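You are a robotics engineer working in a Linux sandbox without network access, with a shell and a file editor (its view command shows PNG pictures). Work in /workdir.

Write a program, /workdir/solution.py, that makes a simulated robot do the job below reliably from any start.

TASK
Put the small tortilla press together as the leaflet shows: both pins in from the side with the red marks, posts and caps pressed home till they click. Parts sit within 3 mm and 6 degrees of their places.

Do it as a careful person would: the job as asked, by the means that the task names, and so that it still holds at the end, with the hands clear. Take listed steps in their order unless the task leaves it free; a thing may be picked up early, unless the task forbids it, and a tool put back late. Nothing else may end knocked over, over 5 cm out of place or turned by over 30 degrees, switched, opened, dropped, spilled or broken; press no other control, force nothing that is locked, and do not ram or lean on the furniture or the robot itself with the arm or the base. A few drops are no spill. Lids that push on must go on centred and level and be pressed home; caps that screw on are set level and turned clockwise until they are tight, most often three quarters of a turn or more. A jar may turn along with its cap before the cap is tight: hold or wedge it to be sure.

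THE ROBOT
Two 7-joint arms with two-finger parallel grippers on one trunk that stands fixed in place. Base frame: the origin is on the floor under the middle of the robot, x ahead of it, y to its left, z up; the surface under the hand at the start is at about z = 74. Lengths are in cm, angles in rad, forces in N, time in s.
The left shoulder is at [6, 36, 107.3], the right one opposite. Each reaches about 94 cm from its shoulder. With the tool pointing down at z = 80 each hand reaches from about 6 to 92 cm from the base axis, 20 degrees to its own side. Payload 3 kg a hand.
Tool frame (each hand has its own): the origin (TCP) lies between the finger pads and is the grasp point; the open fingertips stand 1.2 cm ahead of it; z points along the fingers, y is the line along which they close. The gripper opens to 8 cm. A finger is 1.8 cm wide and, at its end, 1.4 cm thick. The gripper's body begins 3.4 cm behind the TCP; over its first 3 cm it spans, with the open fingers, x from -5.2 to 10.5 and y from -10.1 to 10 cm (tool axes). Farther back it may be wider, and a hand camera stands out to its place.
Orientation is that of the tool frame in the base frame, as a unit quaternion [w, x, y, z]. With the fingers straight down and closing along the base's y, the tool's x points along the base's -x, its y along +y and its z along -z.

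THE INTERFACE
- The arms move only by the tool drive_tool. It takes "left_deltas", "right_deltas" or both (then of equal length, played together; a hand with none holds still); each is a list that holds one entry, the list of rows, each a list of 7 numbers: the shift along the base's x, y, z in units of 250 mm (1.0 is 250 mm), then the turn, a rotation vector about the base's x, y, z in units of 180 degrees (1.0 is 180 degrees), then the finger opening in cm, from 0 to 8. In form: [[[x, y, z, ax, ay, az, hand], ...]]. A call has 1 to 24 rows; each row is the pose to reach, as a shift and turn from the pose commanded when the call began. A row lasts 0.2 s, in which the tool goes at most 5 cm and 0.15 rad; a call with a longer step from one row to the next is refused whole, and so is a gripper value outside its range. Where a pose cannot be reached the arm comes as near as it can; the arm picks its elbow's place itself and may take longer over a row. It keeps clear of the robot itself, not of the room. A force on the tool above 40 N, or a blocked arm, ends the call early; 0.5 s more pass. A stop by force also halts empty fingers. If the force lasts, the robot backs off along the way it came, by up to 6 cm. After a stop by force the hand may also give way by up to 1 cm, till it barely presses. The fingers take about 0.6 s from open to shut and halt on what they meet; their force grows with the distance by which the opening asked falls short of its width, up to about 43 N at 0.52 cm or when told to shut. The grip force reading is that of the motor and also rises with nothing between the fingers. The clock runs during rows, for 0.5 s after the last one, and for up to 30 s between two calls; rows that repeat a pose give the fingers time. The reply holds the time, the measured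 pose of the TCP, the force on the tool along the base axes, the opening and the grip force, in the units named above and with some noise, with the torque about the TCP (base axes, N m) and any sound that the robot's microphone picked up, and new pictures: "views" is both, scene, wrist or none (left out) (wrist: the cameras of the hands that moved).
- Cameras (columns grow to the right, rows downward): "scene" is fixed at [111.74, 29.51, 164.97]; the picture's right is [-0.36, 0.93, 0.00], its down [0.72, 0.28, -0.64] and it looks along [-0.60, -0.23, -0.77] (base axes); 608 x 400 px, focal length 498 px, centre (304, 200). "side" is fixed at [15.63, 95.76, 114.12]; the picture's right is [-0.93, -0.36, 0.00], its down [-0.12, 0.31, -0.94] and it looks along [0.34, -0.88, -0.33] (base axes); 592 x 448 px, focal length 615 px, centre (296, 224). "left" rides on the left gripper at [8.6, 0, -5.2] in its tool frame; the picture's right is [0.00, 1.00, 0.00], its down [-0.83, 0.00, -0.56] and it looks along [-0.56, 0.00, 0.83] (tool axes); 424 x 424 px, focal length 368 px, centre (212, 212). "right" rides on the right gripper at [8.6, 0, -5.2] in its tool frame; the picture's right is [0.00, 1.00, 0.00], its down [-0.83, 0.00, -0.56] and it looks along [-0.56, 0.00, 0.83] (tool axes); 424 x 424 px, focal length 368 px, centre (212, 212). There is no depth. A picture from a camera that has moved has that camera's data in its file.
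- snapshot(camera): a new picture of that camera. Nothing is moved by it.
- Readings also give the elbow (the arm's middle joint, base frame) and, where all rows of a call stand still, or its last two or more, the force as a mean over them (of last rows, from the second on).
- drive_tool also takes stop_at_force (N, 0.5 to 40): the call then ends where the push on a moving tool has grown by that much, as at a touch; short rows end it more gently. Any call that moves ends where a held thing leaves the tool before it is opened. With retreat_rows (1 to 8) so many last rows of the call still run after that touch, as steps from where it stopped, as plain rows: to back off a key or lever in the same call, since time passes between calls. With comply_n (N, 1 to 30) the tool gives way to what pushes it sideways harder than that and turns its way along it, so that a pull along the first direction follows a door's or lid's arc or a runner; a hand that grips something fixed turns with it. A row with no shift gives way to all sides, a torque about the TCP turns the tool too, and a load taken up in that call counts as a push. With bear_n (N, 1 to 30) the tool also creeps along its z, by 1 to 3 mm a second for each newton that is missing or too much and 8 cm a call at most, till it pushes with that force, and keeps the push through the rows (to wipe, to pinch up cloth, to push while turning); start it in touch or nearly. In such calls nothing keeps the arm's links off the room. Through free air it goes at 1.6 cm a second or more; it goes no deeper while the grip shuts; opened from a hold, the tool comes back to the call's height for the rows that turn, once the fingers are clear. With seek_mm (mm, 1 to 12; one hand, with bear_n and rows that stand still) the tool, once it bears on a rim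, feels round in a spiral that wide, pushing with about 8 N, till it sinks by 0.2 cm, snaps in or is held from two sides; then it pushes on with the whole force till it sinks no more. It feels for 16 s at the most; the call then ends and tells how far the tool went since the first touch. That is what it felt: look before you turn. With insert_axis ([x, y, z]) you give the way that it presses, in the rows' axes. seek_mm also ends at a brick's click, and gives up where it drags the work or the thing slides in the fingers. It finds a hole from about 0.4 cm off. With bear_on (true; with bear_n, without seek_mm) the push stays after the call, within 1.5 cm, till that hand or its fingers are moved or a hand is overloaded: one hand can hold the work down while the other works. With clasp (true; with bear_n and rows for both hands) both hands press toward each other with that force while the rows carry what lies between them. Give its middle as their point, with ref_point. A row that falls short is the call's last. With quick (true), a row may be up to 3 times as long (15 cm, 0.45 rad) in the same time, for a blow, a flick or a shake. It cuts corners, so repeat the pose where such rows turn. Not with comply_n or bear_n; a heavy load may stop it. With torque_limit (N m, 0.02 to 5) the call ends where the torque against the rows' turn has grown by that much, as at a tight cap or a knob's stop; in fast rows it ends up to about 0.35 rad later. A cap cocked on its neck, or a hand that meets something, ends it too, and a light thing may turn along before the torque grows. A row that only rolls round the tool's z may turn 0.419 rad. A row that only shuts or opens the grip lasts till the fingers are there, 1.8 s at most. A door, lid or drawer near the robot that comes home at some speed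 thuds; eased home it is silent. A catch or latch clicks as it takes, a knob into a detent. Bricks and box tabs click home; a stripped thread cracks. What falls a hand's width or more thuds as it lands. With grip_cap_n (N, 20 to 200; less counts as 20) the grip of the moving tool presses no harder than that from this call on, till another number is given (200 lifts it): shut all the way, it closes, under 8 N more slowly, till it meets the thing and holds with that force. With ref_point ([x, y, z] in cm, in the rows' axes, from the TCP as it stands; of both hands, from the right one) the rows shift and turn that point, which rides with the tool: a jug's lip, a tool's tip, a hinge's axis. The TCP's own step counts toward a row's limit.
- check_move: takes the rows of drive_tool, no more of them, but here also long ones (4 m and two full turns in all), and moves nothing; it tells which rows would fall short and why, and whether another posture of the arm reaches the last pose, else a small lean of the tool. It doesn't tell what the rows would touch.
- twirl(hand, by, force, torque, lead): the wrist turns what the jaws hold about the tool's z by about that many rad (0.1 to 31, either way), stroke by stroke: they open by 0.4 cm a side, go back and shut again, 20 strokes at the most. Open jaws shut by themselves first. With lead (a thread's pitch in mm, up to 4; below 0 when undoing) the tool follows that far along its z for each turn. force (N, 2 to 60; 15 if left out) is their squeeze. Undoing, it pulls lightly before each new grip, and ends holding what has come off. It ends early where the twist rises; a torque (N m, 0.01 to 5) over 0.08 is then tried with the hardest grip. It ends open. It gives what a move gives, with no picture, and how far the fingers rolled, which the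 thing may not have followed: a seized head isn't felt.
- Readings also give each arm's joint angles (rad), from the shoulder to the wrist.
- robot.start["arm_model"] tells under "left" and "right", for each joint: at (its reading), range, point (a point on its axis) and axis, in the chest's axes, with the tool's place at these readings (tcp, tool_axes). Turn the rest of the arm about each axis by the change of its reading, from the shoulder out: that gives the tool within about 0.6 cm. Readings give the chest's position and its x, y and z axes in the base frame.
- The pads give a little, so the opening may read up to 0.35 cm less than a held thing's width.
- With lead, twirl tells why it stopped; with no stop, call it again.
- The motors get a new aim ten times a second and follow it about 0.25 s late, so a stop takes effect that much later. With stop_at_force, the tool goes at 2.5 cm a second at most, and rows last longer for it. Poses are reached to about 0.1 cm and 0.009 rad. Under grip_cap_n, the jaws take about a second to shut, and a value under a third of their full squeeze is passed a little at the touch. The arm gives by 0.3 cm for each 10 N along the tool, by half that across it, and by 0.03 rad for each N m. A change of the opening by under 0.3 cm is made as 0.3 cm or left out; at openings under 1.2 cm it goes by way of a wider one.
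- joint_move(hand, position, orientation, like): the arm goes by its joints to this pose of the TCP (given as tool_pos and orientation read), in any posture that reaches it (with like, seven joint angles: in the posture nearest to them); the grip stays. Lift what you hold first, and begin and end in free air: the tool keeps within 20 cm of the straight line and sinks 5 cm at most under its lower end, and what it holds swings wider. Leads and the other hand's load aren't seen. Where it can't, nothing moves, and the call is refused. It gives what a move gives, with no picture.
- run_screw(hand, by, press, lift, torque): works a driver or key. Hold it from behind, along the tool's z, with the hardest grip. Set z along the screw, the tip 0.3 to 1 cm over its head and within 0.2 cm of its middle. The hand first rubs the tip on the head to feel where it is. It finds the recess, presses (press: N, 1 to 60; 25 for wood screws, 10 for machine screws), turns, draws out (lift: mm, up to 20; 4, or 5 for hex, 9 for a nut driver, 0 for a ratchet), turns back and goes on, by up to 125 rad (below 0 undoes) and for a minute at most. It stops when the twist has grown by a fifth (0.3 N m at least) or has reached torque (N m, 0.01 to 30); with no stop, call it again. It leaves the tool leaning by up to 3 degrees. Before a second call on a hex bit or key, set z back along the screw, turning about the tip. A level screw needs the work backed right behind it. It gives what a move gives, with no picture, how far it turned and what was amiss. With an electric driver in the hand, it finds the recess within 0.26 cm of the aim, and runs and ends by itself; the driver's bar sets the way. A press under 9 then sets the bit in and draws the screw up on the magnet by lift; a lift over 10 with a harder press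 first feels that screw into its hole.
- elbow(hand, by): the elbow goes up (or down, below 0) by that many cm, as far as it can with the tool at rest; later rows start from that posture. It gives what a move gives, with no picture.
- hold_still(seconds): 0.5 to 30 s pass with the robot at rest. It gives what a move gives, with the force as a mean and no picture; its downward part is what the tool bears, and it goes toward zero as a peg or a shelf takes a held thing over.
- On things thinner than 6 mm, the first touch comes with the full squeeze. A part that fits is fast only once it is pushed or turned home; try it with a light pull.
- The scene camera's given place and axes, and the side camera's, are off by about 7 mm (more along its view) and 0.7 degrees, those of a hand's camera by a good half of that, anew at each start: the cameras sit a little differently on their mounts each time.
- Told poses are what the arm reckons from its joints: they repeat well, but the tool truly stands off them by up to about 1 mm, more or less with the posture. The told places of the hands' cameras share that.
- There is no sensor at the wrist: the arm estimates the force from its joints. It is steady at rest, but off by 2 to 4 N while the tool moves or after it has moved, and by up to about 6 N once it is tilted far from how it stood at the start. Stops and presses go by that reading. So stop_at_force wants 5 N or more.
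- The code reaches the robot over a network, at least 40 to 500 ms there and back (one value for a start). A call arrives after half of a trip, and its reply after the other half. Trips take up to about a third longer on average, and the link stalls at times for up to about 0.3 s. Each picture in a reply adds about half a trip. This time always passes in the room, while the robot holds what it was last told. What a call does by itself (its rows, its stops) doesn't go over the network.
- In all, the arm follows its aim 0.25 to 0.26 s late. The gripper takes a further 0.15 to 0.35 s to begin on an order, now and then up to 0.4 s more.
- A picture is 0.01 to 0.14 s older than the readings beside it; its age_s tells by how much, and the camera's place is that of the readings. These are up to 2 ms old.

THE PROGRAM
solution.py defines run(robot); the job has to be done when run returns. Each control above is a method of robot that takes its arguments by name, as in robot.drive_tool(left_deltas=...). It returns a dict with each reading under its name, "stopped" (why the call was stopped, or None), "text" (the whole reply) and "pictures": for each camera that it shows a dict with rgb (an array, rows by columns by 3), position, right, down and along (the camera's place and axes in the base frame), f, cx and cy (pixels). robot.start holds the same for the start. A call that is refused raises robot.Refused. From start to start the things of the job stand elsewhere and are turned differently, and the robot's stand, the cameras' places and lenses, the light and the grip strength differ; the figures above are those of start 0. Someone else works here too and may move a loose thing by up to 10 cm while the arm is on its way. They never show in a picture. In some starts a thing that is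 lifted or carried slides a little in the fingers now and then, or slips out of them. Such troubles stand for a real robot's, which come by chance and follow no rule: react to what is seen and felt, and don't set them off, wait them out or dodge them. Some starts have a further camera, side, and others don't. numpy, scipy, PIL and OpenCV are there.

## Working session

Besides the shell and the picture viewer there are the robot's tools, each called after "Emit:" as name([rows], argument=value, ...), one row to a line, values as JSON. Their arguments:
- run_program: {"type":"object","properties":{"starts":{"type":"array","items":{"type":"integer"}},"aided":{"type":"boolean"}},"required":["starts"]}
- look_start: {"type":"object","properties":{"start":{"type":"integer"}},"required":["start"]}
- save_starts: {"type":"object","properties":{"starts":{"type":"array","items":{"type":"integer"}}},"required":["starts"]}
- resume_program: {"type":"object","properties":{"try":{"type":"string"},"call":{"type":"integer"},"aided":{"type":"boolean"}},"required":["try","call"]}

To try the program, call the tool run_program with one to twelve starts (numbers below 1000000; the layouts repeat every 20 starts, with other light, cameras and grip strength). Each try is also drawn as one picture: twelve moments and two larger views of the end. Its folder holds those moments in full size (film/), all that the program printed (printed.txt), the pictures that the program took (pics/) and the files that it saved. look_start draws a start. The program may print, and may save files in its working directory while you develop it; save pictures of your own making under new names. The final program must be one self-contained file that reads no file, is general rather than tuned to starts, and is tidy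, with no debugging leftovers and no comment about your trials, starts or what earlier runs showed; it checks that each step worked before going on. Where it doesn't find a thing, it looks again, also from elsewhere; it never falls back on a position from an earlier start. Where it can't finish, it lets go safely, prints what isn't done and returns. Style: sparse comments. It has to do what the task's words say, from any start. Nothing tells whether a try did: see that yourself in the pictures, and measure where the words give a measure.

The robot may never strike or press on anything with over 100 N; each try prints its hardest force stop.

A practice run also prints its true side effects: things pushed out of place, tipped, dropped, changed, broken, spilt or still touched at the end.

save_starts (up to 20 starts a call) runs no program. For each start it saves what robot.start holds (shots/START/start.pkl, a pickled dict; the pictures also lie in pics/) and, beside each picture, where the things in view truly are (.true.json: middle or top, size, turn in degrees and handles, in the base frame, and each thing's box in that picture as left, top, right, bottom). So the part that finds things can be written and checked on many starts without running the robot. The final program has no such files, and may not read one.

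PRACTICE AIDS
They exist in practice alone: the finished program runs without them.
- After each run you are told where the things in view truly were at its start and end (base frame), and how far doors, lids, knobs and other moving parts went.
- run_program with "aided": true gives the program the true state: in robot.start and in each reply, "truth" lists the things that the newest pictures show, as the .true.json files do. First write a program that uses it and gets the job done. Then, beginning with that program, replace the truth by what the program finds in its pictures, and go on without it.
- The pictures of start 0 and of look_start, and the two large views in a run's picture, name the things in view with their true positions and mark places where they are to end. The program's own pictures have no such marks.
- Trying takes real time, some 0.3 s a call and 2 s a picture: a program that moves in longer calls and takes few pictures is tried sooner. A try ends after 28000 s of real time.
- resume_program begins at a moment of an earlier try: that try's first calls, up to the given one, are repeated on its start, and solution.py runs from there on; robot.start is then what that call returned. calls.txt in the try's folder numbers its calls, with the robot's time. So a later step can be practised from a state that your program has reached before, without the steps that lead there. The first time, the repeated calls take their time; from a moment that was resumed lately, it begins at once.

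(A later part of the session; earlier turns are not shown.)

```bash
cd /workdir && cat src/e_bench.py
```

```text
# ---------------------------------------------------------------- looking and moving among the things

class Bench:
    """What is known of the table, and the moves and looks that keep clear of the things on it."""

    def __init__(self, robot):
        self.robot, self.log, self.level = robot, [robot.start], 74 + BOARD_HEIGHT
        self.left, self.right = self.hands = [Hand(robot, side, self.log) for side in ('left', 'right')]
        self.left.other, self.right.other = self.right, self.left
        self.board, self.leaflet = Thing('board', BOARD), Leaflet('leaflet', LEAFLET)
        self.lid, self.lever = Lid('lid', LID), Lever('lever', LEVER)
        self.posts = [Post('first post', POST), Post('second post', POST)]
        self.pins = [Pin('long pin', LONG_PIN, HINGE, 5.0, self.lid), Pin('short pin', SHORT_PIN, PIVOT, 2.97, self.lever)]
        self.caps = [Cap(pin.name + "'s cap", CAP, pin) for pin in self.pins]
        self.parts = [*self.posts, self.lid, self.pins[0], self.caps[0], self.lever, self.pins[1], self.caps[1]]
        self.base = Base(self.parts)
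        self.things, self.cradles = [self.leaflet, self.base, *self.parts], []

    def held(self, hand):
        return next((part for part in self.parts if part.carrier is hand), None)

    def nearest_hand(self, point):
        free = [hand for hand in self.hands if not self.held(hand)]
        return min(free, key=lambda hand: abs(norm(hand.shoulder - point) - 50))

    def obstacles(self, hand, ignore=(), other=True):
        solids = [solid([((0, -150, -10), (200, 150, 0))], shift(z=self.level))]
        solids += [solid([((-9, -9, -35), (9, 9, 12))], shift(*h.shoulder)) for h in self.hands]
        solids += [t.body() for t in self.things
                   if t.known and t not in ignore and t.carrier is not hand and (other or t.carrier is not hand.other)]
        if other:
            solids.append(hand_body(hand.other.pose, hand.other.opening))
        return np.concatenate(solids)

    def room(self, hand, T, obstacles):
        """The clearance of the hand and its load at this pose."""
        load, body = self.held(hand), hand_body(T, hand.opening)
        return clearance(np.concatenate([body, load.body(T @ load.local)]) if load else body, obstacles)

    def routes(self, hand, goal):
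        """The routes to the goal that keep clear; they may be tight only straight over their ends."""
        start, obstacles = hand.pose, self.obstacles(hand)
        ends = [(T, self.room(hand, T, obstacles) - 0.1) for T in (start, goal)]
        limit = max(1.0, hand.strain(start) + 0.05, hand.strain(goal) + 0.05)
        routes = [[goal]]
        for back, height in itertools.product((0, 8, -8, 16), (9, 15, 22, 30, 38)):
            a, b = raised(start, self.level + height), raised(goal, self.level + height)
            routes.append([a, shift(-back) @ a, shift(-back) @ b, b, goal])
        for route in routes:
            for T in hand.path(route, 1.5, 0.08):
                need = min(1.5, *(room + 0.3 * norm((T - end)[:2, 3]) + 0.03 * angle(T, end) for end, room in ends))
                if hand.strain(T) > limit or self.room(hand, T, obstacles) < need:
                    break
            else:
                yield route

    def travel(self, hand, goal, opening=None):
        """Takes the hand to the goal by a clear route; tells whether there is one. Fingers shut early and open late."""
        opening = hand.asked if opening is None or self.held(hand) else opening
        for route in itertools.islice(self.routes(hand, goal), 4):
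            reachable, ends_well = hand.check(route)
            if reachable:
                hand.asked = min(hand.asked, opening)
                arrived = hand.move(*route, step=3.0 if self.held(hand) else 4.5)
                self.check_hold(hand)
                if not arrived:
                    raise Trouble(f'the {hand.side} hand was stopped on its way')
                if opening > hand.asked:
                    hand.grip(opening)
                return True
            if not ends_well:
                break
        return False

    def go(self, hand, goal, opening=None):
        if not self.travel(hand, goal, opening):
            raise Trouble(f'the {hand.side} hand has no clear way')

    def park(self, hand):
        if gap(hand.pose, hand.rest) > 3:
            self.go(hand, hand.rest)

    def check_hold(self, hand):
        part = self.held(hand)
        if part and hand.opening < 1.0:
            part.lose()
            raise Trouble(f'the {part.name} slipped out of the {hand.side} hand')

    def look(self, hand):
        hand.drive([hand.pose], views='wrist')
        note('LOOK', hand, None)  #D
        self.check_hold(hand)
        return View(hand, self.log[-1], self.things)

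    def overview(self, nudge=0.0):
        views = []
        for hand, ys in ((self.left, (46, 21)), (self.right, (-3, -28))):
            for y in ys:
                if self.travel(hand, shift(45 + nudge, y + nudge, 118 - abs(nudge)) @ turn('y', 20) @ DOWN, 8.0):
                    views.append(self.look(hand))
            self.park(hand)
        return views

    def study(self, hand, subjects, point, distance, leans=(-25, -5, 12, 28), count=2):
        """Pictures from the places that tell best where the subjects are at this point."""
        obstacles, options = self.obstacles(hand), []
        for yaw, lean, extra in itertools.product(range(-180, 180, 30), leans, (0, 7, 15)):
            T = aimed(point, yaw, lean, distance + extra)
            if hand.strain(T) < 0.8 and self.room(hand, T, obstacles) > 2:
                eye = Eye(hand, T, self.things)
                options.append((T, 0.05 * np.array([eye.information(thing, point) for thing in subjects])))
        known, views = np.diag(1 / spread(0.3, 0.3, 0.3, 2, 2, 2) ** 2), []

        def doubt(option):
            errors = np.sqrt(np.trace(inv(known + option[1])[:, :3, :3], axis1=1, axis2=2))
            return errors.sum() * (1 + angle(hand.pose, option[0]) / 900 + 0.2 * hand.strain(option[0]))

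        for _ in range(count + 14):
            if options and len(views) < count:
                options.sort(key=doubt)
                T, information = options.pop(0)
                if self.travel(hand, T):
                    views.append(self.look(hand))
                    known = known + information
                    options = [o for o in options if angle(o[0], T) > 35]
        note('study', subjects[0], None, len(views), len(options), *np.sqrt(np.diag(inv(known)[0])[:3]) if views else ())  #D
        if not views:
            raise Trouble(f'the {hand.side} hand gets no view of the {subjects[0].name}')
        return views

    def judge(self, thing, pose, views, slack=None, reaches=(6, 4, 3, 2, 2)):
        """Fits the thing from this pose; returns the pose and how well edges and colours agree."""
        slack, figure = thing.slack if slack is None else slack, thing.figure
        pose, edges = fit(figure, pose, views, slack, reaches, thing, pivot=shift(*place(pose, thing.middle)))
        pose = thing.tidy(pose)
        return pose, edges * colour_match(figure, pose, views, thing, abs(pose[2, 3] - self.level - 1) < 1)

    def face(self, thing, views):
        """Of the poses that look alike, takes the one whose holes show."""
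        def evidence(pose):
            marks = [view.contrast(pose, np.array(bore, float), thing) for view in views for bore in thing.bores]
            return sum(min(mark, 0.5) - 0.2 for mark in marks if mark is not None)

        poses = [thing.pose, *(thing.tidy(thing.pose @ twin) for twin in thing.twins)]
        note('face', thing, None, *map(evidence, poses)) if thing.twins else None  #D
        thing.put(max(poses, key=evidence), thing.carrier)

    def refit(self, thing, views, slack=None):
        """Updates a thing's pose; tells whether it is there, in the last view too."""
        pose, score = self.judge(thing, thing.pose, views, slack, (9, 6, 4, 3, 2, 2))
        last = fit(thing.figure, pose, views[-1:], spread(0.05, 0.05, 0.05, 0.3, 0.3, 0.3), (3, 2), thing)[1]
        note('refit', thing, pose, score, last)  #D
        if score < 0.6 * thing.sure or last < 0.5 * thing.sure:
            return False
        thing.put(pose, thing.carrier)
        return True

    def find(self, thing, views, low, high, rounds=None, guesses=(), cell=0.2, yaws=(0, 360), least=0.15):
        """Searches the views between these corners, in rounds of attitudes till it is sure; tells whether it is found."""
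        plan, found = Plan(views, low, high, thing, cell), [(0, None)]
        others = [t.body() for t in self.things if t.known and t is not thing]
        spots = np.vstack([points for _, points in thing.figure.spots])

        def weigh(pose):
            pose, score = self.judge(thing, pose, views)
            seen = np.any([view.sees(place(pose, spots), thing) for view in views], 0).mean()
            doubts = sum(norm(place(pose, thing.middle) - spot) < 1.5 for spot in thing.doubted)
            if others and thing.shape.bounds and clearance(thing.body(pose), np.concatenate(others)) < -0.75:
                doubts += 2
            return score * min(1, seen / 0.6) * 0.6 ** doubts, pose

        found += map(weigh, guesses)
        for rests in rounds or [thing.rests]:
            for rest in rests:
                found += map(weigh, plan.search(thing.figure, rest, self.level, 10, yaws))
            score, pose = max(found, key=lambda f: f[0])
            if score > thing.sure:
                break
        note('find', thing, pose, *sorted((f[0] for f in found), reverse=True)[:4], len(found))  #D
        if score > least:
            thing.put(pose)
        return score > least

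    def on_board(self, margin):
        corners = place(self.board.pose, BOARD.fixed[:, :3])
        return corners.min(0) - margin, corners.max(0) + margin

    def search(self, thing):
        """Looks for a thing round its last place, then all over the table."""
        lying = [thing.grounded(T) for T in thing.rests[:1] + thing.fallen]
        grounds = (-BOARD_HEIGHT, 2.8, 4.75) if thing is not self.base else ()
        rounds = [thing.rests + lying[1:], [thing.grounded(T) for T in thing.leans],
                  [shift(z=z) @ T for z in grounds for T in lying]]
        if thing.local is not None:
            goals = thing.goals(self.base.mounted) if self.base.known else ()
            guesses = [thing.pose, *(self.base.pose @ goal for _, goal, _ in itertools.islice(goals, 4))]
            near = np.r_[thing.centre[:2], self.level]
            hand, reach = self.nearest_hand(near), 13 + norm(np.ptp(np.reshape(thing.shape.bounds, (-1, 3)), axis=0)) / 2
            self.park(hand.other)
            thing.put(shift(z=self.level - lowest(thing.body())) @ thing.pose)
            try:
                views = self.study(hand, [thing], near, 22 + reach, (-28, -15))
            finally:
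                thing.lose()
            if self.find(thing, views, near - reach, near + reach, rounds, guesses, least=0.75 * thing.sure):
                return
        for nudge in (0, 6):
            if self.find(thing, self.overview(nudge), *self.on_board(14), rounds, least=0.5 * thing.sure):
                return
        raise Trouble(f'the {thing.name} is nowhere to be seen')

    def find_setting(self, views):
        """Finds the board, and the leaflet behind it."""
        rough = {'cell': 0.5, 'yaws': (-20, 20), 'least': 0.05}
        return (self.find(self.board, views, (15, -60), (105, 80), **rough)
                and self.find(self.leaflet, views, self.board.centre + [12, -60, 0], (115, 80), **rough))

    def survey(self):
        """Finds the board, the leaflet and the base, calibrates both cameras on the base, then finds the parts."""
        for nudge in (0, 6, -5):
            views = self.overview(nudge)
            if self.find_setting(views) and self.find(self.base, views, *self.on_board(8), least=0.1):
                break
        else:
            raise Trouble('the board, the leaflet or the base is nowhere to be seen')
        self.level = np.mean([self.calibrate(hand) for hand in self.hands])
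        self.find_setting(views)
        for part in (self.lid, self.lever, *self.posts, *self.pins, *self.caps):
            self.find(part, views, *self.on_board(9))
        self.cradles = [part.body() for part in (self.lever, *self.pins, *self.caps) if part.known]

    def calibrate(self, hand):
        self.park(hand.other)
        for attempt in range(3):
            views = []
            for yaw, lean, opening in ((0, -25, 6), (-45, -5, 4), (-90, 0, 4), (45, -5, 2)):
                if self.travel(hand, aimed(self.base.centre, yaw * hand.sign, lean, 28 + attempt), opening):
                    views.append(self.look(hand))
            pose, score = calibrate(hand, views, self.base) if len(views) > 2 else (None, 0)
            note('calibrate', self.base, pose, score, len(views), *(inv(CAMERA) @ hand.mount)[:3, 3])  #D
            if score > 0.5:
                self.base.put(pose)
                return pose[2, 3]
            hand.mount = CAMERA
            self.search(self.base)
        raise Trouble(f'the {hand.side} camera could not be calibrated')

    def examine(self, hand, thing):
        """A close look at a loose thing; where it isn't at its place, it is searched for."""
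        self.park(hand.other)
        views = self.study(hand, [thing], thing.centre, thing.distance)
        if self.refit(thing, views):
            self.face(thing, views)
            return views
        thing.doubted.append(thing.centre)
        self.search(thing)
        return None

    def see_base(self, views):
        """Keeps the base's pose up to date; it takes clear signs to shift it far."""
        base, pivot = self.base, shift(*self.base.centre)
        near = fit(base.figure, base.pose, views, spread(0.02, 0.02, 0.01, 0.01, 0.01, 0.1), (3, 2, 2), base, pivot=pivot)
        far = fit(base.figure, base.pose, views, base.slack, (12, 9, 6, 4, 3, 2, 2), base, pivot=pivot)
        pose, score = far if far[1] > near[1] + 0.05 else near
        note('see', base, pose, near[1], far[1], gap(near[0], far[0]))  #D
        if score < 0.35:
            base.lose()
            raise Trouble('the base is not seen at its place')
        base.put(pose)
```

```bash
cd /workdir && cat src/f_job.py
```

```text
# ---------------------------------------------------------------- the job

APPROACH = 3.5
RINGS = [(0, 0)] + [(r * np.cos(a), r * np.sin(a)) for r in (1, 2) for a in np.radians([90, 270, 30, 210, 150, 330])]


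def pusher(side, x, axis, lean=0):
    """The pose, in the base's frame, of shut fingers that touch a pin's end or a cap at x, from that side."""
    edge = shift(x, axis[0], axis[1] - (0.15 if lean else 0.4)) @ turn('z', 90 + 90 * side)
    return edge @ turn('y', -lean) @ DOWN @ shift(0.9, 0, -1.2)


class Job(Bench):
    def clear_at(self, hand, poses, obstacles, opening):
        return all(hand.strain(T) < 1 and self.room(hand, T, obstacles, opening) > 0.02 for T in poses)

    def deliveries(self, hand, part, grip):
        """Ways to bring a part held like this to its place, cheapest first."""
        options, base = [], self.base.pose
        for cost, goal, hover in part.goals([p for p in self.base.mounted if p is not part]):
            poses = [base @ goal @ grip, base @ hover @ grip]
            options.append((cost + max(hand.strain(T) for T in poses) ** 2, goal, hover, poses))
        return sorted(options, key=lambda o: o[0])

    def choose_grip(self, part, hands):
        """The cheapest hand and grip that take the part where it lies and can bring it to its place."""
        options = []
        for hand, (cost, roll, grip, width) in itertools.product(hands, part.grips()):
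            T = part.pose @ roll @ grip
            if tilt(T) < 62 and hand.strain(T) < 1 and abs((part.pose @ grip)[2, 1]) < 0.5:
                far = max(0, -hand.sign * (T[1, 3] - self.base.centre[1])) / 40
                cost += hand.strain(T) ** 2 + far + tilt(T) / 90 + self.whim * self.chance.random()
                options.append((cost, hand, roll, grip, width))
        best = None
        for cost, hand, roll, grip, width in sorted(options, key=lambda o: o[0]):
            if best and cost > best[0]:
                break
            T, obstacles = part.pose @ roll @ grip, self.obstacles(hand, [part], other=False)
            way = [T @ shift(z=-back) for back in (0, APPROACH / 2, APPROACH)]
            gape = next((g for g in part.gapes if self.clear_at(hand, way, obstacles, width + g)), None)
            for extra, goal, hover, poses in self.deliveries(hand, part, grip) if gape else ():
                if self.clear_at(hand, poses, obstacles, width):
                    total = cost + extra + (1.8 - gape) / 3
                    best = best if best and best[0] <= total else (total, hand, roll, grip, width, gape)
                    break
        note('grip', part, None, *([best[1].side, best[0], tilt(part.pose @ best[2] @ best[3]), best[5]] if best else [None]))  #D
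        return best and best[1:]

    def take(self, hand, part, views, roll, grip, width, gape):
        """Shuts the hand on the part; tells whether the part was still there."""
        self.go(hand, part.pose @ roll @ grip @ shift(z=-APPROACH), width + gape)
        if not self.refit(part, views + [self.look(hand)]):
            self.search(part)
            return False
        T = part.pose @ roll @ grip
        self.steer(hand, T @ shift(z=1.0 - APPROACH))
        if isinstance(part, Cap):
            self.feel_for_cap(hand, part, T)
            T = part.pose @ roll @ grip
            hand.slide(T[:3, 2] * (T[2, 3] - hand.pose[2, 3]) / T[2, 2])
        elif hand.feel(T[:3, 3] - hand.pose[:3, 3], 0.25) and gap(hand.pose, T) > 0.35:
            raise Trouble(f'the fingers met something on their way to the {part.name}')
        hand.grip(0)
        if abs(hand.opening - width) > 0.3:
            raise Trouble(f'the fingers missed the {part.name}')
        if part is not self.base:
            slip = inv(hand.pose) @ T
            settled = shift(slip[0, 3], 0, slip[2, 3]) @ turn('y', np.degrees(rotvec(slip)[1]))
            part.put(hand.pose @ settled @ inv(grip), hand)
        return True

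    def feel_for_cap(self, hand, cap, T):
        """The fingertips find the walls of the cap's cradle, or else the board: that gives the cap's height."""
        touched = hand.feel(T[:3, 3] - hand.pose[:3, 3] + 1.4 * T[:3, 2], 0.1, 5)
        height = lowest(solid(finger_boxes(hand.opening), hand.pose))
        below = cap.pose[2, 3] - height
        note('cap touch', cap, None, touched, height - self.level, below)  #D
        if not touched or below < -0.25:
            raise Trouble(f'the fingers did not get beside the {cap.name}')
        cap.put(moved(cap.pose, [*cap.pose[:2, 3], height + (0.2 if below < 0.55 else 0.88)]))

    def steer(self, hand, T, point=(0, 0, 0)):
        """A short move that brings this point of the tool exactly to its place; turns come in coarse steps."""
        if angle(hand.pose, T) > 0.6:
            hand.move(T, step=0.8)
        hand.slide(place(T, point) - place(hand.pose, point), 0.5)
        self.check_hold(hand)

    def steer_part(self, hand, part, goal):
        self.steer(hand, self.base.pose @ goal @ inv(part.local), place(part.local, part.key))

    def offset(self, part, goal):
        """How far the part's key point is from its goal, in the base's axes."""
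        return place(inv(self.base.pose) @ part.pose, part.key) - place(goal, part.key)

    def fetch(self, part):
        """Picks the part up, unless a hand has it; returns that hand."""
        for _ in range(4):
            if part.carrier in self.hands:
                return part.carrier
            if not part.known:
                self.search(part)
            hands = [h for h in ([self.left] if isinstance(part, Cap) else self.hands) if not self.held(h)]
            plan = self.choose_grip(part, hands)
            hand = plan[0] if plan else min(self.hands, key=lambda h: abs(norm(h.shoulder - part.centre) - 50))
            self.park(hand.other)
            views = self.examine(hand, part)
            if views:
                self.check_facing(part, views)
                plan = self.choose_grip(part, hands)
                if not plan:
                    raise Trouble(f'there is no way to take the {part.name}')
                if plan[0] is hand and self.take(hand, part, views, *plan[1:]):
                    hand.slide(3 * UP, 0.75)
                    self.check_hold(hand)
                    return hand
        raise Trouble(f'the {part.name} could not be picked up')

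    def check_facing(self, part, views):
        """Turns a cap's pose round where its bore shows at the wrong end."""
        if isinstance(part, Cap):
            votes = [(side, view.darkness(part.pose, np.array([0.8 * side, 0, 0]), part)) for view in views for side in (1, -1)]
            note('bore', part, None, *votes)  #D
            if sum(side * (min(dark, 0.5) - 0.25) for side, dark in votes if dark is not None) < 0:
                part.put(part.pose @ turn('z', 180))

    def see_base(self, views):
        """Keeps the base's pose up to date; it takes clear signs to shift it far."""
        base, pivot = self.base, shift(*self.base.centre)
        near = fit(base.figure, base.pose, views, spread(0.02, 0.02, 0.01, 0.01, 0.01, 0.1), (3, 2, 2), base, pivot=pivot)
        far = fit(base.figure, base.pose, views, base.slack, (12, 9, 6, 4, 3, 2, 2), base, pivot=pivot)
        pose, score = far if far[1] > near[1] + 0.05 else near
        note('see', base, pose, near[1], far[1], gap(near[0], far[0]))  #D
        if score < 0.35:
            self.search(base)
            raise Trouble('the base has moved')
        base.put(pose)

    def bring(self, part):
        """Holds the part before its place and measures, with both cameras, how it stands to the base."""
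        hand = self.fetch(part)
        self.park(hand.other)
        goal, hover = self.choose_goal(hand, part)
        self.go(hand, self.base.pose @ hover @ inv(part.local))
        own = self.look(hand)
        views = self.study(hand.other, [part, self.base], place(part.pose, part.key), 19)
        self.park(hand.other)
        self.check_hold(hand)
        self.see_base(views)
        base = self.base.pose
        own_base = fit(self.base.figure, base, [own], spread(0.02, 0.02, 0.01, 0.01, 0.01, 0.05), (3, 2, 2), self.base)[0]
        tool, found = inv(base) @ hand.pose, []
        for x, z, pitch in sorted(itertools.product((0, -0.6, 0.6), (0, -0.6, 0.6), (0, -8, 8)), key=np.count_nonzero):
            first = tool @ shift(x, 0, z) @ turn('y', pitch) @ part.local
            found.append(fit(part.shape, first, [own, *views], spread(0.4, 0.12, 0.4, 0.4, 4, 0.4), (8, 6, 4, 3, 2, 2),
                             part, [own_base] + [base] * len(views), tool))
            if found[0][1] > 0.6:
                break
        pose, score = max(found, key=lambda f: f[1] - 0.05 * gap(f[0], tool @ part.local))
        note('held', part, base @ pose, score, len(found), inv(tool) @ pose @ inv(part.local))  #D
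        if score < 0.25:
            raise Trouble(f'the {part.name} is not seen in the hand')
        part.put(base @ pose, hand)
        return hand, self.choose_goal(hand, part, goal)[0]

    def choose_goal(self, hand, part, near=None):
        obstacles = self.obstacles(hand, other=False)
        for _, goal, hover, poses in self.deliveries(hand, part, inv(part.local)):
            if (near is None or gap(goal, near) < 3.5 and angle(goal, near) < 60) and self.clear_at(hand, poses, obstacles, hand.opening):
                return goal, hover
        raise Trouble(f'the {part.name} cannot be brought to its place as it is held')

    def let_go(self, hand, carrier=None, gape=1.0):
        part = self.held(hand)
        if part:
            part.put(part.pose, carrier)
        hand.grip(min(8.0, hand.opening + gape))
        hand.slide(-APPROACH * hand.pose[:3, 2])

    def press(self, pushes):
        """Each hand pushes its way in small steps; tells whether something clicked."""
        for _ in range(16):
            rows = {}
            for hand, way in pushes:
                poses = hand.line(0.2 * way, 0.07)
                rows.update(hand.rows(poses + poses[-1:] * 2, hand.pose))
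            self.log.append(self.robot.drive_tool(**rows))
            clicked = any(line.startswith('heard') and ('snap' in line or 'click' in line) for line in self.log[-1]['text'].split('\n'))
            force = max(-hand.read('ft_force') @ way for hand, way in pushes)
            if clicked or force > 29 or self.log[-1]['stopped']:
                break
        note('press', None, None, clicked, force, _)  #D
        for hand, way in pushes:
            hand.slide(-0.02 * max(force, 0) * way)
        return clicked

    def enter(self, hand, part, before, way, depth, probes):
        """Feels for an opening from beside the pose before it, till the part goes in this deep."""
        ahead = self.base.pose[:3, :3] @ way
        for probe in probes:
            self.steer_part(hand, part, shift(*probe) @ before)
            hand.feel((depth + 0.3) * ahead, 0.1, 5)
            reached = self.offset(part, before) @ way
            note('probe', part, None, *probe, reached, *hand.read('ft_force'))  #D
            if reached > depth:
                part.put(shift(*-self.base.pose[:3, :3] @ probe) @ part.pose, hand)
                return
            hand.slide(-reached * ahead)
        hand.slide(-1.5 * ahead)
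        raise Trouble(f'the {part.name} does not find its way in')

    def seat_post(self, post):
        hand, goal = self.bring(post)
        self.enter(hand, post, shift(z=SOCKET_TOP - SOCKET_FLOOR + 0.3) @ goal, -UP, 0.9, [(0.1 * x, 0.1 * y, 0) for x, y in RINGS])
        hand.feel(-(self.offset(post, goal)[2] + 0.1) * UP, force=8)
        note('post down', post, None, *self.offset(post, goal))  #D
        if self.offset(post, goal)[2] > 0.6 or not self.press([(hand, -UP)]):
            hand.slide(3 * UP, 0.4)
            raise Trouble(f'the {post.name} did not click home')
        self.let_go(hand, self.base, 0.8)
        post.put(self.base.pose @ goal, self.base)

    def working_room(self, base):
        """The least clearance and the most strain of the hands at the pins, with the base at this pose."""
        poses = [(self.left, shift(-6.6, *HINGE) @ turn('x', -30) @ DOWN @ shift(z=-1), 1.7),
                 (self.left, pusher(-1, -5, PIVOT), 0.1), (self.right, pusher(1, 4.6, PIVOT, 20), 0.1)]
        for pin in self.pins:
            poses += [(self.right, base_x @ pin.seat @ DOWN @ shift(z=-0.5), 1.7) for base_x in (shift(3), shift(pin.length + 1))]
        obstacles = np.concatenate([solid(t.shape.bounds, t.pose) for t in (self.leaflet, self.lever)
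                                    if t.known and t.carrier is None])
        return (min(self.room(hand, base @ T, obstacles, opening) for hand, T, opening in poses),
                max(hand.strain(base @ T) for hand, T, _ in poses))

    def well_placed(self):
        room, strain = self.working_room(self.base.pose)
        return room > 0.5 and strain < 0.85 and abs(wrap(heading(self.base.pose[:3, 0]) + 90)) < 25

    def choose_drag(self, hands):
        """A place where both hands can work on the base, red side to the right hand, and a way to slide it there."""
        now, board, places = self.base.pose, self.board.pose, []
        facing = heading(now[:3, 0])
        for x, y in itertools.product(np.arange(-7, 7.1, 1.0), np.arange(-4.5, 4.6, 1.5)):
            for yaw in {heading(-board[:3, 1]), facing if abs(wrap(facing + 90)) < 20 else heading(-board[:3, 1])}:
                T = shift(*place(board, [x, y, 0])[:2], now[2, 3]) @ turn('z', yaw)
                room, strain = self.working_room(T)
                if room > 0.8 and strain < 0.82:
                    places.append((gap(T, now) / 10 + angle(T, now) / 100 + strain ** 2 + max(0, 2.5 - room) / 4, T))
        others = self.obstacles(self.left, [self.base, *self.base.mounted], other=False)[1:]
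        for (_, T), hand in itertools.product(sorted(places, key=lambda p: p[0])[:25], hands):
            by = wrap(heading(T[:3, 0]) - facing)
            for by in [by] + [by - np.copysign(360, by)] * int(abs(by) > 120):
                way = [moved(now, now[:3, 3] + (T - now)[:3, 3] * k) for k in np.linspace(0, 1, 6)]
                way += [moved(turn('z', by * k) @ now, T[:3, 3]) for k in np.linspace(0, 1, int(abs(by) / 10) + 2)[1:]]
                if min(clearance(solid(BASE.bounds, B), others) for B in way[1:]) < 0.4:
                    continue
                for _, roll, grip, width in sorted(self.base.grips(), key=lambda g: g[0] + max(hand.strain(B @ g[2]) for B in way)):
                    on = self.obstacles(hand, [self.base, *self.posts], other=False)
                    if (self.clear_at(hand, [B @ grip for B in way], others, width + 1.1)
                            and self.clear_at(hand, [now @ grip], on, width + 1.1)):
                        return hand, (roll, grip, width, 1.1), way
        raise Trouble('there is no way to make room round the base')

    def place_base(self):
        hands = sorted((h for h in self.hands if not self.held(h)), key=lambda h: h.strain(shift(*self.base.centre) @ DOWN))
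        hand = self.choose_drag(hands)[0]
        self.park(hand.other)
        views = self.examine(hand, self.base)
        if views:
            hand, plan, way = self.choose_drag([hand])
            if self.take(hand, self.base, views, *plan):
                grip = inv(self.base.pose) @ hand.pose
                hand.move(*(B @ grip for B in way[1:]), step=1.0)
                self.base.put(shift(*place(hand.pose, inv(grip)[:3, 3])[:2], way[0][2, 3]) @ turn('z', heading((hand.pose @ inv(grip))[:3, 0])))
                self.let_go(hand)
                self.examine(hand, self.base)

    def lay(self, part):
        hand, goal = self.bring(part)
        probes = [(x, 0, 0) for x in (0, 0.12, -0.12, 0.24, -0.24, 0.36, -0.36)]
        self.enter(hand, part, shift(z=2.6 if part is self.lid else 3.1) @ goal, -UP, 1.0, probes)
        hand.feel(-(self.offset(part, goal)[2] + 0.5) * UP)
        note('laid', part, None, *self.offset(part, goal))  #D
        if self.offset(part, goal)[2] > 0.5:
            hand.slide(3 * UP, 0.5)
            raise Trouble(f'the {part.name} did not go down into its place')
        self.let_go(hand, self.base)
        part.put(self.base.pose @ part.seat, self.base)
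        self.check_laid(hand, part)

    def check_laid(self, hand, part):
        """The lid or the lever has to lie with its hole in line; else it counts as loose again."""
        views = self.study(hand, [part, self.base], place(part.pose, part.key), 22)
        self.see_base(views)
        if not self.refit(part, views, spread(0.5, 0.5, 0.15, 1, 1, 3)):
            self.search(part)
            raise Trouble(f'the {part.name} is not on the press')
        off = self.offset(part, part.seat)
        note('checked', part, None, *off, angle(part.local, part.seat))  #D
        if abs(off[1]) > 0.2 or abs(off[2]) > 0.3 or angle(part.local, part.seat) > 3:
            part.put(part.pose)
            raise Trouble(f'the hole of the {part.name} is out of line')

    def insert_pin(self, pin):
        hand, goal = self.bring(pin)
        inward, before = -self.base.pose[:3, 0], moved(goal, place(pin.seat, [0.45 - pin.length, 0, 0]))
        self.enter(hand, pin, before, np.array([-1, 0, 0]), 0.95, [(0, 0.18 * y, 0.18 * z) for y, z in RINGS])
        for _ in range(3):
            if self.offset(pin, goal)[0] > 0.25:
                hand.feel(self.offset(pin, goal)[0] * inward, 0.15, 7)
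        note('pin in', pin, None, *self.offset(pin, goal))  #D
        if self.offset(pin, goal)[0] > 0.5:
            hand.slide((self.offset(pin, before)[0] - 1) * inward, 0.4)
            self.check_laid(hand.other, pin.through)
            raise Trouble(f'the {pin.name} is blocked')
        self.let_go(hand, self.base)
        self.push_home(pin)
        self.right.slide(-1.5 * inward)

    def push_home(self, pin, beside=()):
        """Shut fingers push the pin's head up to the wood and stay there, leaning clear of these poses of the other hand."""
        hand, base = self.right, self.base.pose
        head = max(pin.local[0, 3], pin.seat[0, 3]) + 0.8
        for lean in (0, 20, 30):
            home = base @ pusher(1, pin.face + 1.6, pin.axis, lean)
            if all(self.room(hand, home, solid(PADDED_HAND, T), 0.1) > 0.3 for T in beside):
                break
        self.go(hand, base @ pusher(1, head + 0.7, pin.axis, lean), 0.0)
        touched = hand.feel(home[:3, 3] - hand.pose[:3, 3] - 0.6 * base[:3, 0], 0.1)
        short = (hand.pose - home)[:3, 3] @ base[:3, 0]
        note('home', pin, None, touched, short, lean)  #D
        pin.put(base @ pin.seat @ shift(-short), self.base)
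        if not touched or abs(short) > 0.35:
            pin.put(pin.pose)
            hand.slide(1.5 * base[:3, 0])
            raise Trouble(f'the {pin.name} is not home')

    def put_cap(self, cap):
        hand, goal = self.bring(cap)
        base = self.base.pose
        inward, before = base[:3, 0], moved(goal, place(cap.seat, [-1.4, 0, 0]))
        self.push_home(cap.pin, [base @ goal @ inv(cap.local), base @ pusher(-1, cap.seat[0, 3] - 0.6, cap.axis)])
        backing = self.right.pose
        for y, z in 0.18 * np.array(RINGS):
            self.steer_part(hand, cap, shift(0, y, z) @ before)
            hand.feel(1.45 * inward, 0.07, 5)
            on = self.offset(cap, before)[0] - (self.right.pose - backing)[:3, 3] @ inward - 0.35
            note('cap on', cap, None, y, z, on)  #D
            if on > 0.55:
                break
            hand.slide(-0.8 * inward)
        else:
            self.right.slide(1.5 * inward)
            raise Trouble(f'the {cap.name} does not go onto its pin')
        self.let_go(hand, self.base, 0.6)
        self.go(hand, base @ pusher(-1, cap.local[0, 3] - 1.6, cap.axis), 0.0)
        hand.feel(1.6 * inward, 0.1, 5)
        clicked = self.press([(hand, inward), (self.right, -inward)])
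        hand.slide(-1.5 * inward)
        self.right.slide(1.5 * inward)
        cap.put(base @ cap.seat, self.base if clicked else None)
        if not clicked:
            raise Trouble(f'the {cap.name} did not click home')

    def next_step(self):
        part = next((p for p in self.parts if p.carrier is not self.base), None)
        if part is None:
            return None
        if not self.base.known:
            return 'base', lambda: self.search(self.base)
        if part not in self.posts and not self.well_placed():
            return 'base', self.place_base
        step = {Post: self.seat_post, Pin: self.insert_pin, Cap: self.put_cap}.get(type(part), self.lay)
        return part.name, lambda: step(part)

    def recover(self):
        for hand in self.hands:
            if not self.held(hand) and hand.asked == 0 and hand.opening > 0.5:
                hand.grip(min(8.0, hand.opening + 1))
            if hand.pose[2, 3] < self.level + 12 and not self.travel(hand, raised(hand.pose, self.level + 14)):
                hand.feel(3 * UP, 0.4, 10)

    def assemble(self):
        self.survey()
        tries = {}
        while step := self.next_step():
            name, action = step
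            tries[name] = tries.get(name, 0) + 1
            if tries[name] > 6:
                raise Trouble(f'the {name} could not be put in its place')
            self.whim = 0.3 * (tries[name] - 1)
            try:
                action()
            except Trouble as trouble:
                print(f'Trying again: {trouble}.')
                self.recover()


def run(robot):
    job = Job(robot)
    DEBUG(job)  #D
    try:
        job.assemble()
    except Trouble as trouble:
        print(f'Stopped: {trouble}.')
    for hand in job.hands:
        job.park(hand)
    missing = [part.name for part in job.parts if part.carrier is not job.base]
    print('Not done: ' + ', '.join(missing) + '.' if missing else 'The press is together.')
```

```bash
cd /workdir && cat build.sh debug.py src/debug.py lg.sh tmp/ed.py tmp/lk.py sheet.py 2>/dev/null; ls . runs runs/018 runs/018/* | head -80
```

```text
#!/bin/bash
# build.sh [final]
if [ "$1" = final ]; then cat src/*.py | grep -v '#D$' > solution.py; else cat src/*.py debug.py > solution.py; fi
python3 -m py_compile solution.py && wc -l solution.py


import pickle, time as _time, atexit
np.set_printoptions(precision=2, suppress=True, linewidth=200)
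_J = []
_F = open('log.txt', 'w')
_LOOKS = []
_NAME = {BASE: ('press base', (0, -.8, 2.5)), LID: ('press lid', (0, 1.53, 1.72)), POST: ('press post', (0, 0, 4.03)), LEVER: ('press lever', (0, 11.8, 0)),
         LONG_PIN: ('long hinge pin', (5.65, 0, 0)), SHORT_PIN: ('short lever pin', (3.65, 0, 0)), CAP: ('pin cap', (0, 0, 0))}
def DEBUG(job): _J.append(job)
def _fmt(x):
    if isinstance(x, np.ndarray) and x.shape == (4, 4): return '[%s | %s]' % (' '.join('%.2f' % v for v in x[:3, 3]), ' '.join('%.1f' % v for v in np.degrees(rotvec(x))))
    if isinstance(x, tuple): return '(' + ','.join(map(_fmt, x)) + ')'
    return '%.2f' % x if isinstance(x, (float, np.floating)) else str(x)
def _true(job, thing, pose):
    if thing.shape not in _NAME: return ''
    name, mid = _NAME[thing.shape]
    for r in job.log[::-1][:40]:
        ts = [t for t in r.get('truth') or [] if t['name'] == name] if r.get('pictures') else []
        if ts:
            t = min(ts, key=lambda t: norm(place(pose, mid) - t['centre']))
            return ' ERR %s tilt %s' % (place(pose, mid) - t['centre'], t.get('tilt'))
    return ''
def note(what, thing, pose, *values):
    job = _J[0] if _J else None
    if what == 'CHECK':
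        if 'fall short' in pose:
            text = pose[pose.find('fall short'):]
            if 'other arm' not in text: print('   check', thing.side, text[:130].split('\n')[0], file=_F)
        return
    if what == 'LOOK':
        r = job.log[-1]
        state = [(t.name, t.lost, t.local, getattr(t.carrier, 'side', getattr(t.carrier, 'name', None))) for t in job.things + [job.board]]
        with open('looks.pkl', 'ab') as f: pickle.dump(dict(side=thing.side, reply={k: v for k, v in r.items() if k != 'text'}, state=state, level=job.level, mounts=[h.mount for h in job.hands]), f)
        return
    if what == 'CALL':
        extra = [l for l in pose['text'].split('\n') if l.startswith('heard')]
        if pose['stopped'] and 'as much as was asked' not in pose['stopped']: extra.append(pose['stopped'][:200])
        if gap(thing.pose, values[0]) > 1.5 and not pose['stopped']: extra.append('short by %.1f' % gap(thing.pose, values[0]))
        if extra: print('  !', '%.0fs' % pose['time'], thing.side, thing.pose[:3, 3], extra, file=_F)
        return
    where = '' if pose is None else '@%s %.0f' % (place(pose, thing.middle), heading(pose[:3, 0]))
    print('%.0fs' % (job.log[-1]['time'] if job else 0), what, thing.name if thing else '', where, *map(_fmt, values), _true(job, thing, pose) if job and pose is not None else '', file=_F)
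    _F.flush()
_print = print
def print(*a, **k):
    _print(*a, **k)
    if 'file' not in k: _print('>>', *a, file=_F); _F.flush()
#!/bin/bash
# lg.sh RUN START [from_s [to_s]]
f=runs/$(printf %03d $1)_start$2/log.txt
awk -v a=${3:-0} -v b=${4:-99999} '{ if ($1 ~ /^[0-9]+s$/) t=$1+0; if (t>=a && t<=b) print }' $f | sed -E 's/  +/ /g; s/\[ /[/g; s/ \]/]/g' | cut -c1-200
def sub(p,*pairs):
    s=open(p).read()
    for a,b in pairs:
        assert s.count(a)==1,(a,s.count(a))
        s=s.replace(a,b)
    open(p,'w').write(s)
def between(p,a,b,new):
    s=open(p).read()
    assert s.count(a)==1,(a,s.count(a))
    i=s.index(a);k=s.index(b,i+1) if b else len(s)
    open(p,'w').write(s[:i]+new+s[k:])
import sys; sys.path.insert(0,'/workdir/tmp')
from t2 import *
def looks(run,s):
    out=[]
    with open(f'/workdir/runs/{run:03d}_start{s}/looks.pkl','rb') as f:
        while True:
            try: out.append(pickle.load(f))
            except EOFError: return out
def restore(j,L):
    "state at the time of a look; returns its view"
    j.log.append(L['reply']);j.level=L['level']
    for h,m in zip(j.hands,L['mounts']): h.mount=m
    by={t.name:t for t in j.things+[j.board]};by.update(left=j.left,right=j.right)
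    for n,lost,local,c in L['state']: by[n].lost,by[n].local,by[n].carrier=lost,local,by.get(c)
    return View(getattr(j,L['side']),L['reply'],j.things)
def upto(run,s,t,n):
    "job at the last look before time t, with the last n views"
    Ls=[L for L in looks(run,s) if L['reply']['time']<=t][-n:];j=mkjob(s%20)
    return j,[restore(j,L) for L in Ls],Ls
def overlay(V,items,fn='/workdir/tmp/a.png',k=2,crop=None):
    ims=[]
    for v in V:
        im=cv2.resize(v.rgb[...,::-1].astype(np.uint8),None,fx=k,fy=k,interpolation=cv2.INTER_CUBIC)
        for th,T in items:
            p,uv,_,_=v.outline(th.figure,T,th)
            for u in uv: cv2.circle(im,tuple(int(x) for x in (u+.5)*k),1 if k>2 else 0,(0,255,0),-1)
        if crop is not None:
            c=np.clip((v.project(np.array([crop[0]]))[0]*k).astype(int),crop[1],424*k-crop[1]);im=im[c[1]-crop[1]:c[1]+crop[1],c[0]-crop[1]:c[0]+crop[1]]
        ims.append(im[::-1,::-1])
    cv2.imwrite(fn,np.hstack(ims))
import sys,glob,cv2,numpy as np
# sheet.py dir scale cols [pattern or numbers...]
d,scale,cols=sys.argv[1],float(sys.argv[2]),int(sys.argv[3])
fs=sorted(glob.glob(d+'/pics/*_left.png')+glob.glob(d+'/pics/*_right.png'))
sel=sys.argv[4:]
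if sel and sel[0].startswith('-'): fs=fs[int(sel[0]):]
elif sel: fs=[f for f in fs if str(int(f.split('/')[-1].split('_')[0])) in sel]
ims=[]
for f in fs:
    im=cv2.resize(cv2.imread(f)[::-1,::-1],None,fx=scale,fy=scale,interpolation=cv2.INTER_CUBIC if scale>=1 else cv2.INTER_AREA).copy()
    cv2.putText(im,f.split('/')[-1][:-4],(5,15),0,0.5,(0,255,255),1);ims.append(im)
while len(ims)%cols: ims.append(np.zeros_like(ims[0]))
cv2.imwrite('tmp/a.png',np.vstack([np.hstack(ims[i:i+cols]) for i in range(0,len(ims),cols)]))
.:
__pycache__
ba1.py
ba2.py
ba3.py
ba4.py
build.sh
debug.py
dev_exp.py
devlib.py
exp1.py
exp10.py
exp2.py
exp3.py
exp4.py
exp5.py
exp6.py
exp7.py
exp8.py
exp9.py
explib.py
geo.py
lg.sh
mk.sh
old
pics
runs
sheet.py
shots
show.py
solution.py
src
start0
tmp

runs:
002_start0
003_start0
004_start0
004_start1
004_start10
004_start13
004_start2
004_start3
004_start5
004_start7
005_start0
006_start0
007_start0
008_start0
009_start0
010_start0
011_start0
012_start0
013_start2
014_start2
015_start0
016_start0
017_start0
018_start1
018_start12
018_start2ls: cannot access 'runs/018': No such file or directory
ls: cannot access 'runs/018/*': No such file or directory
```

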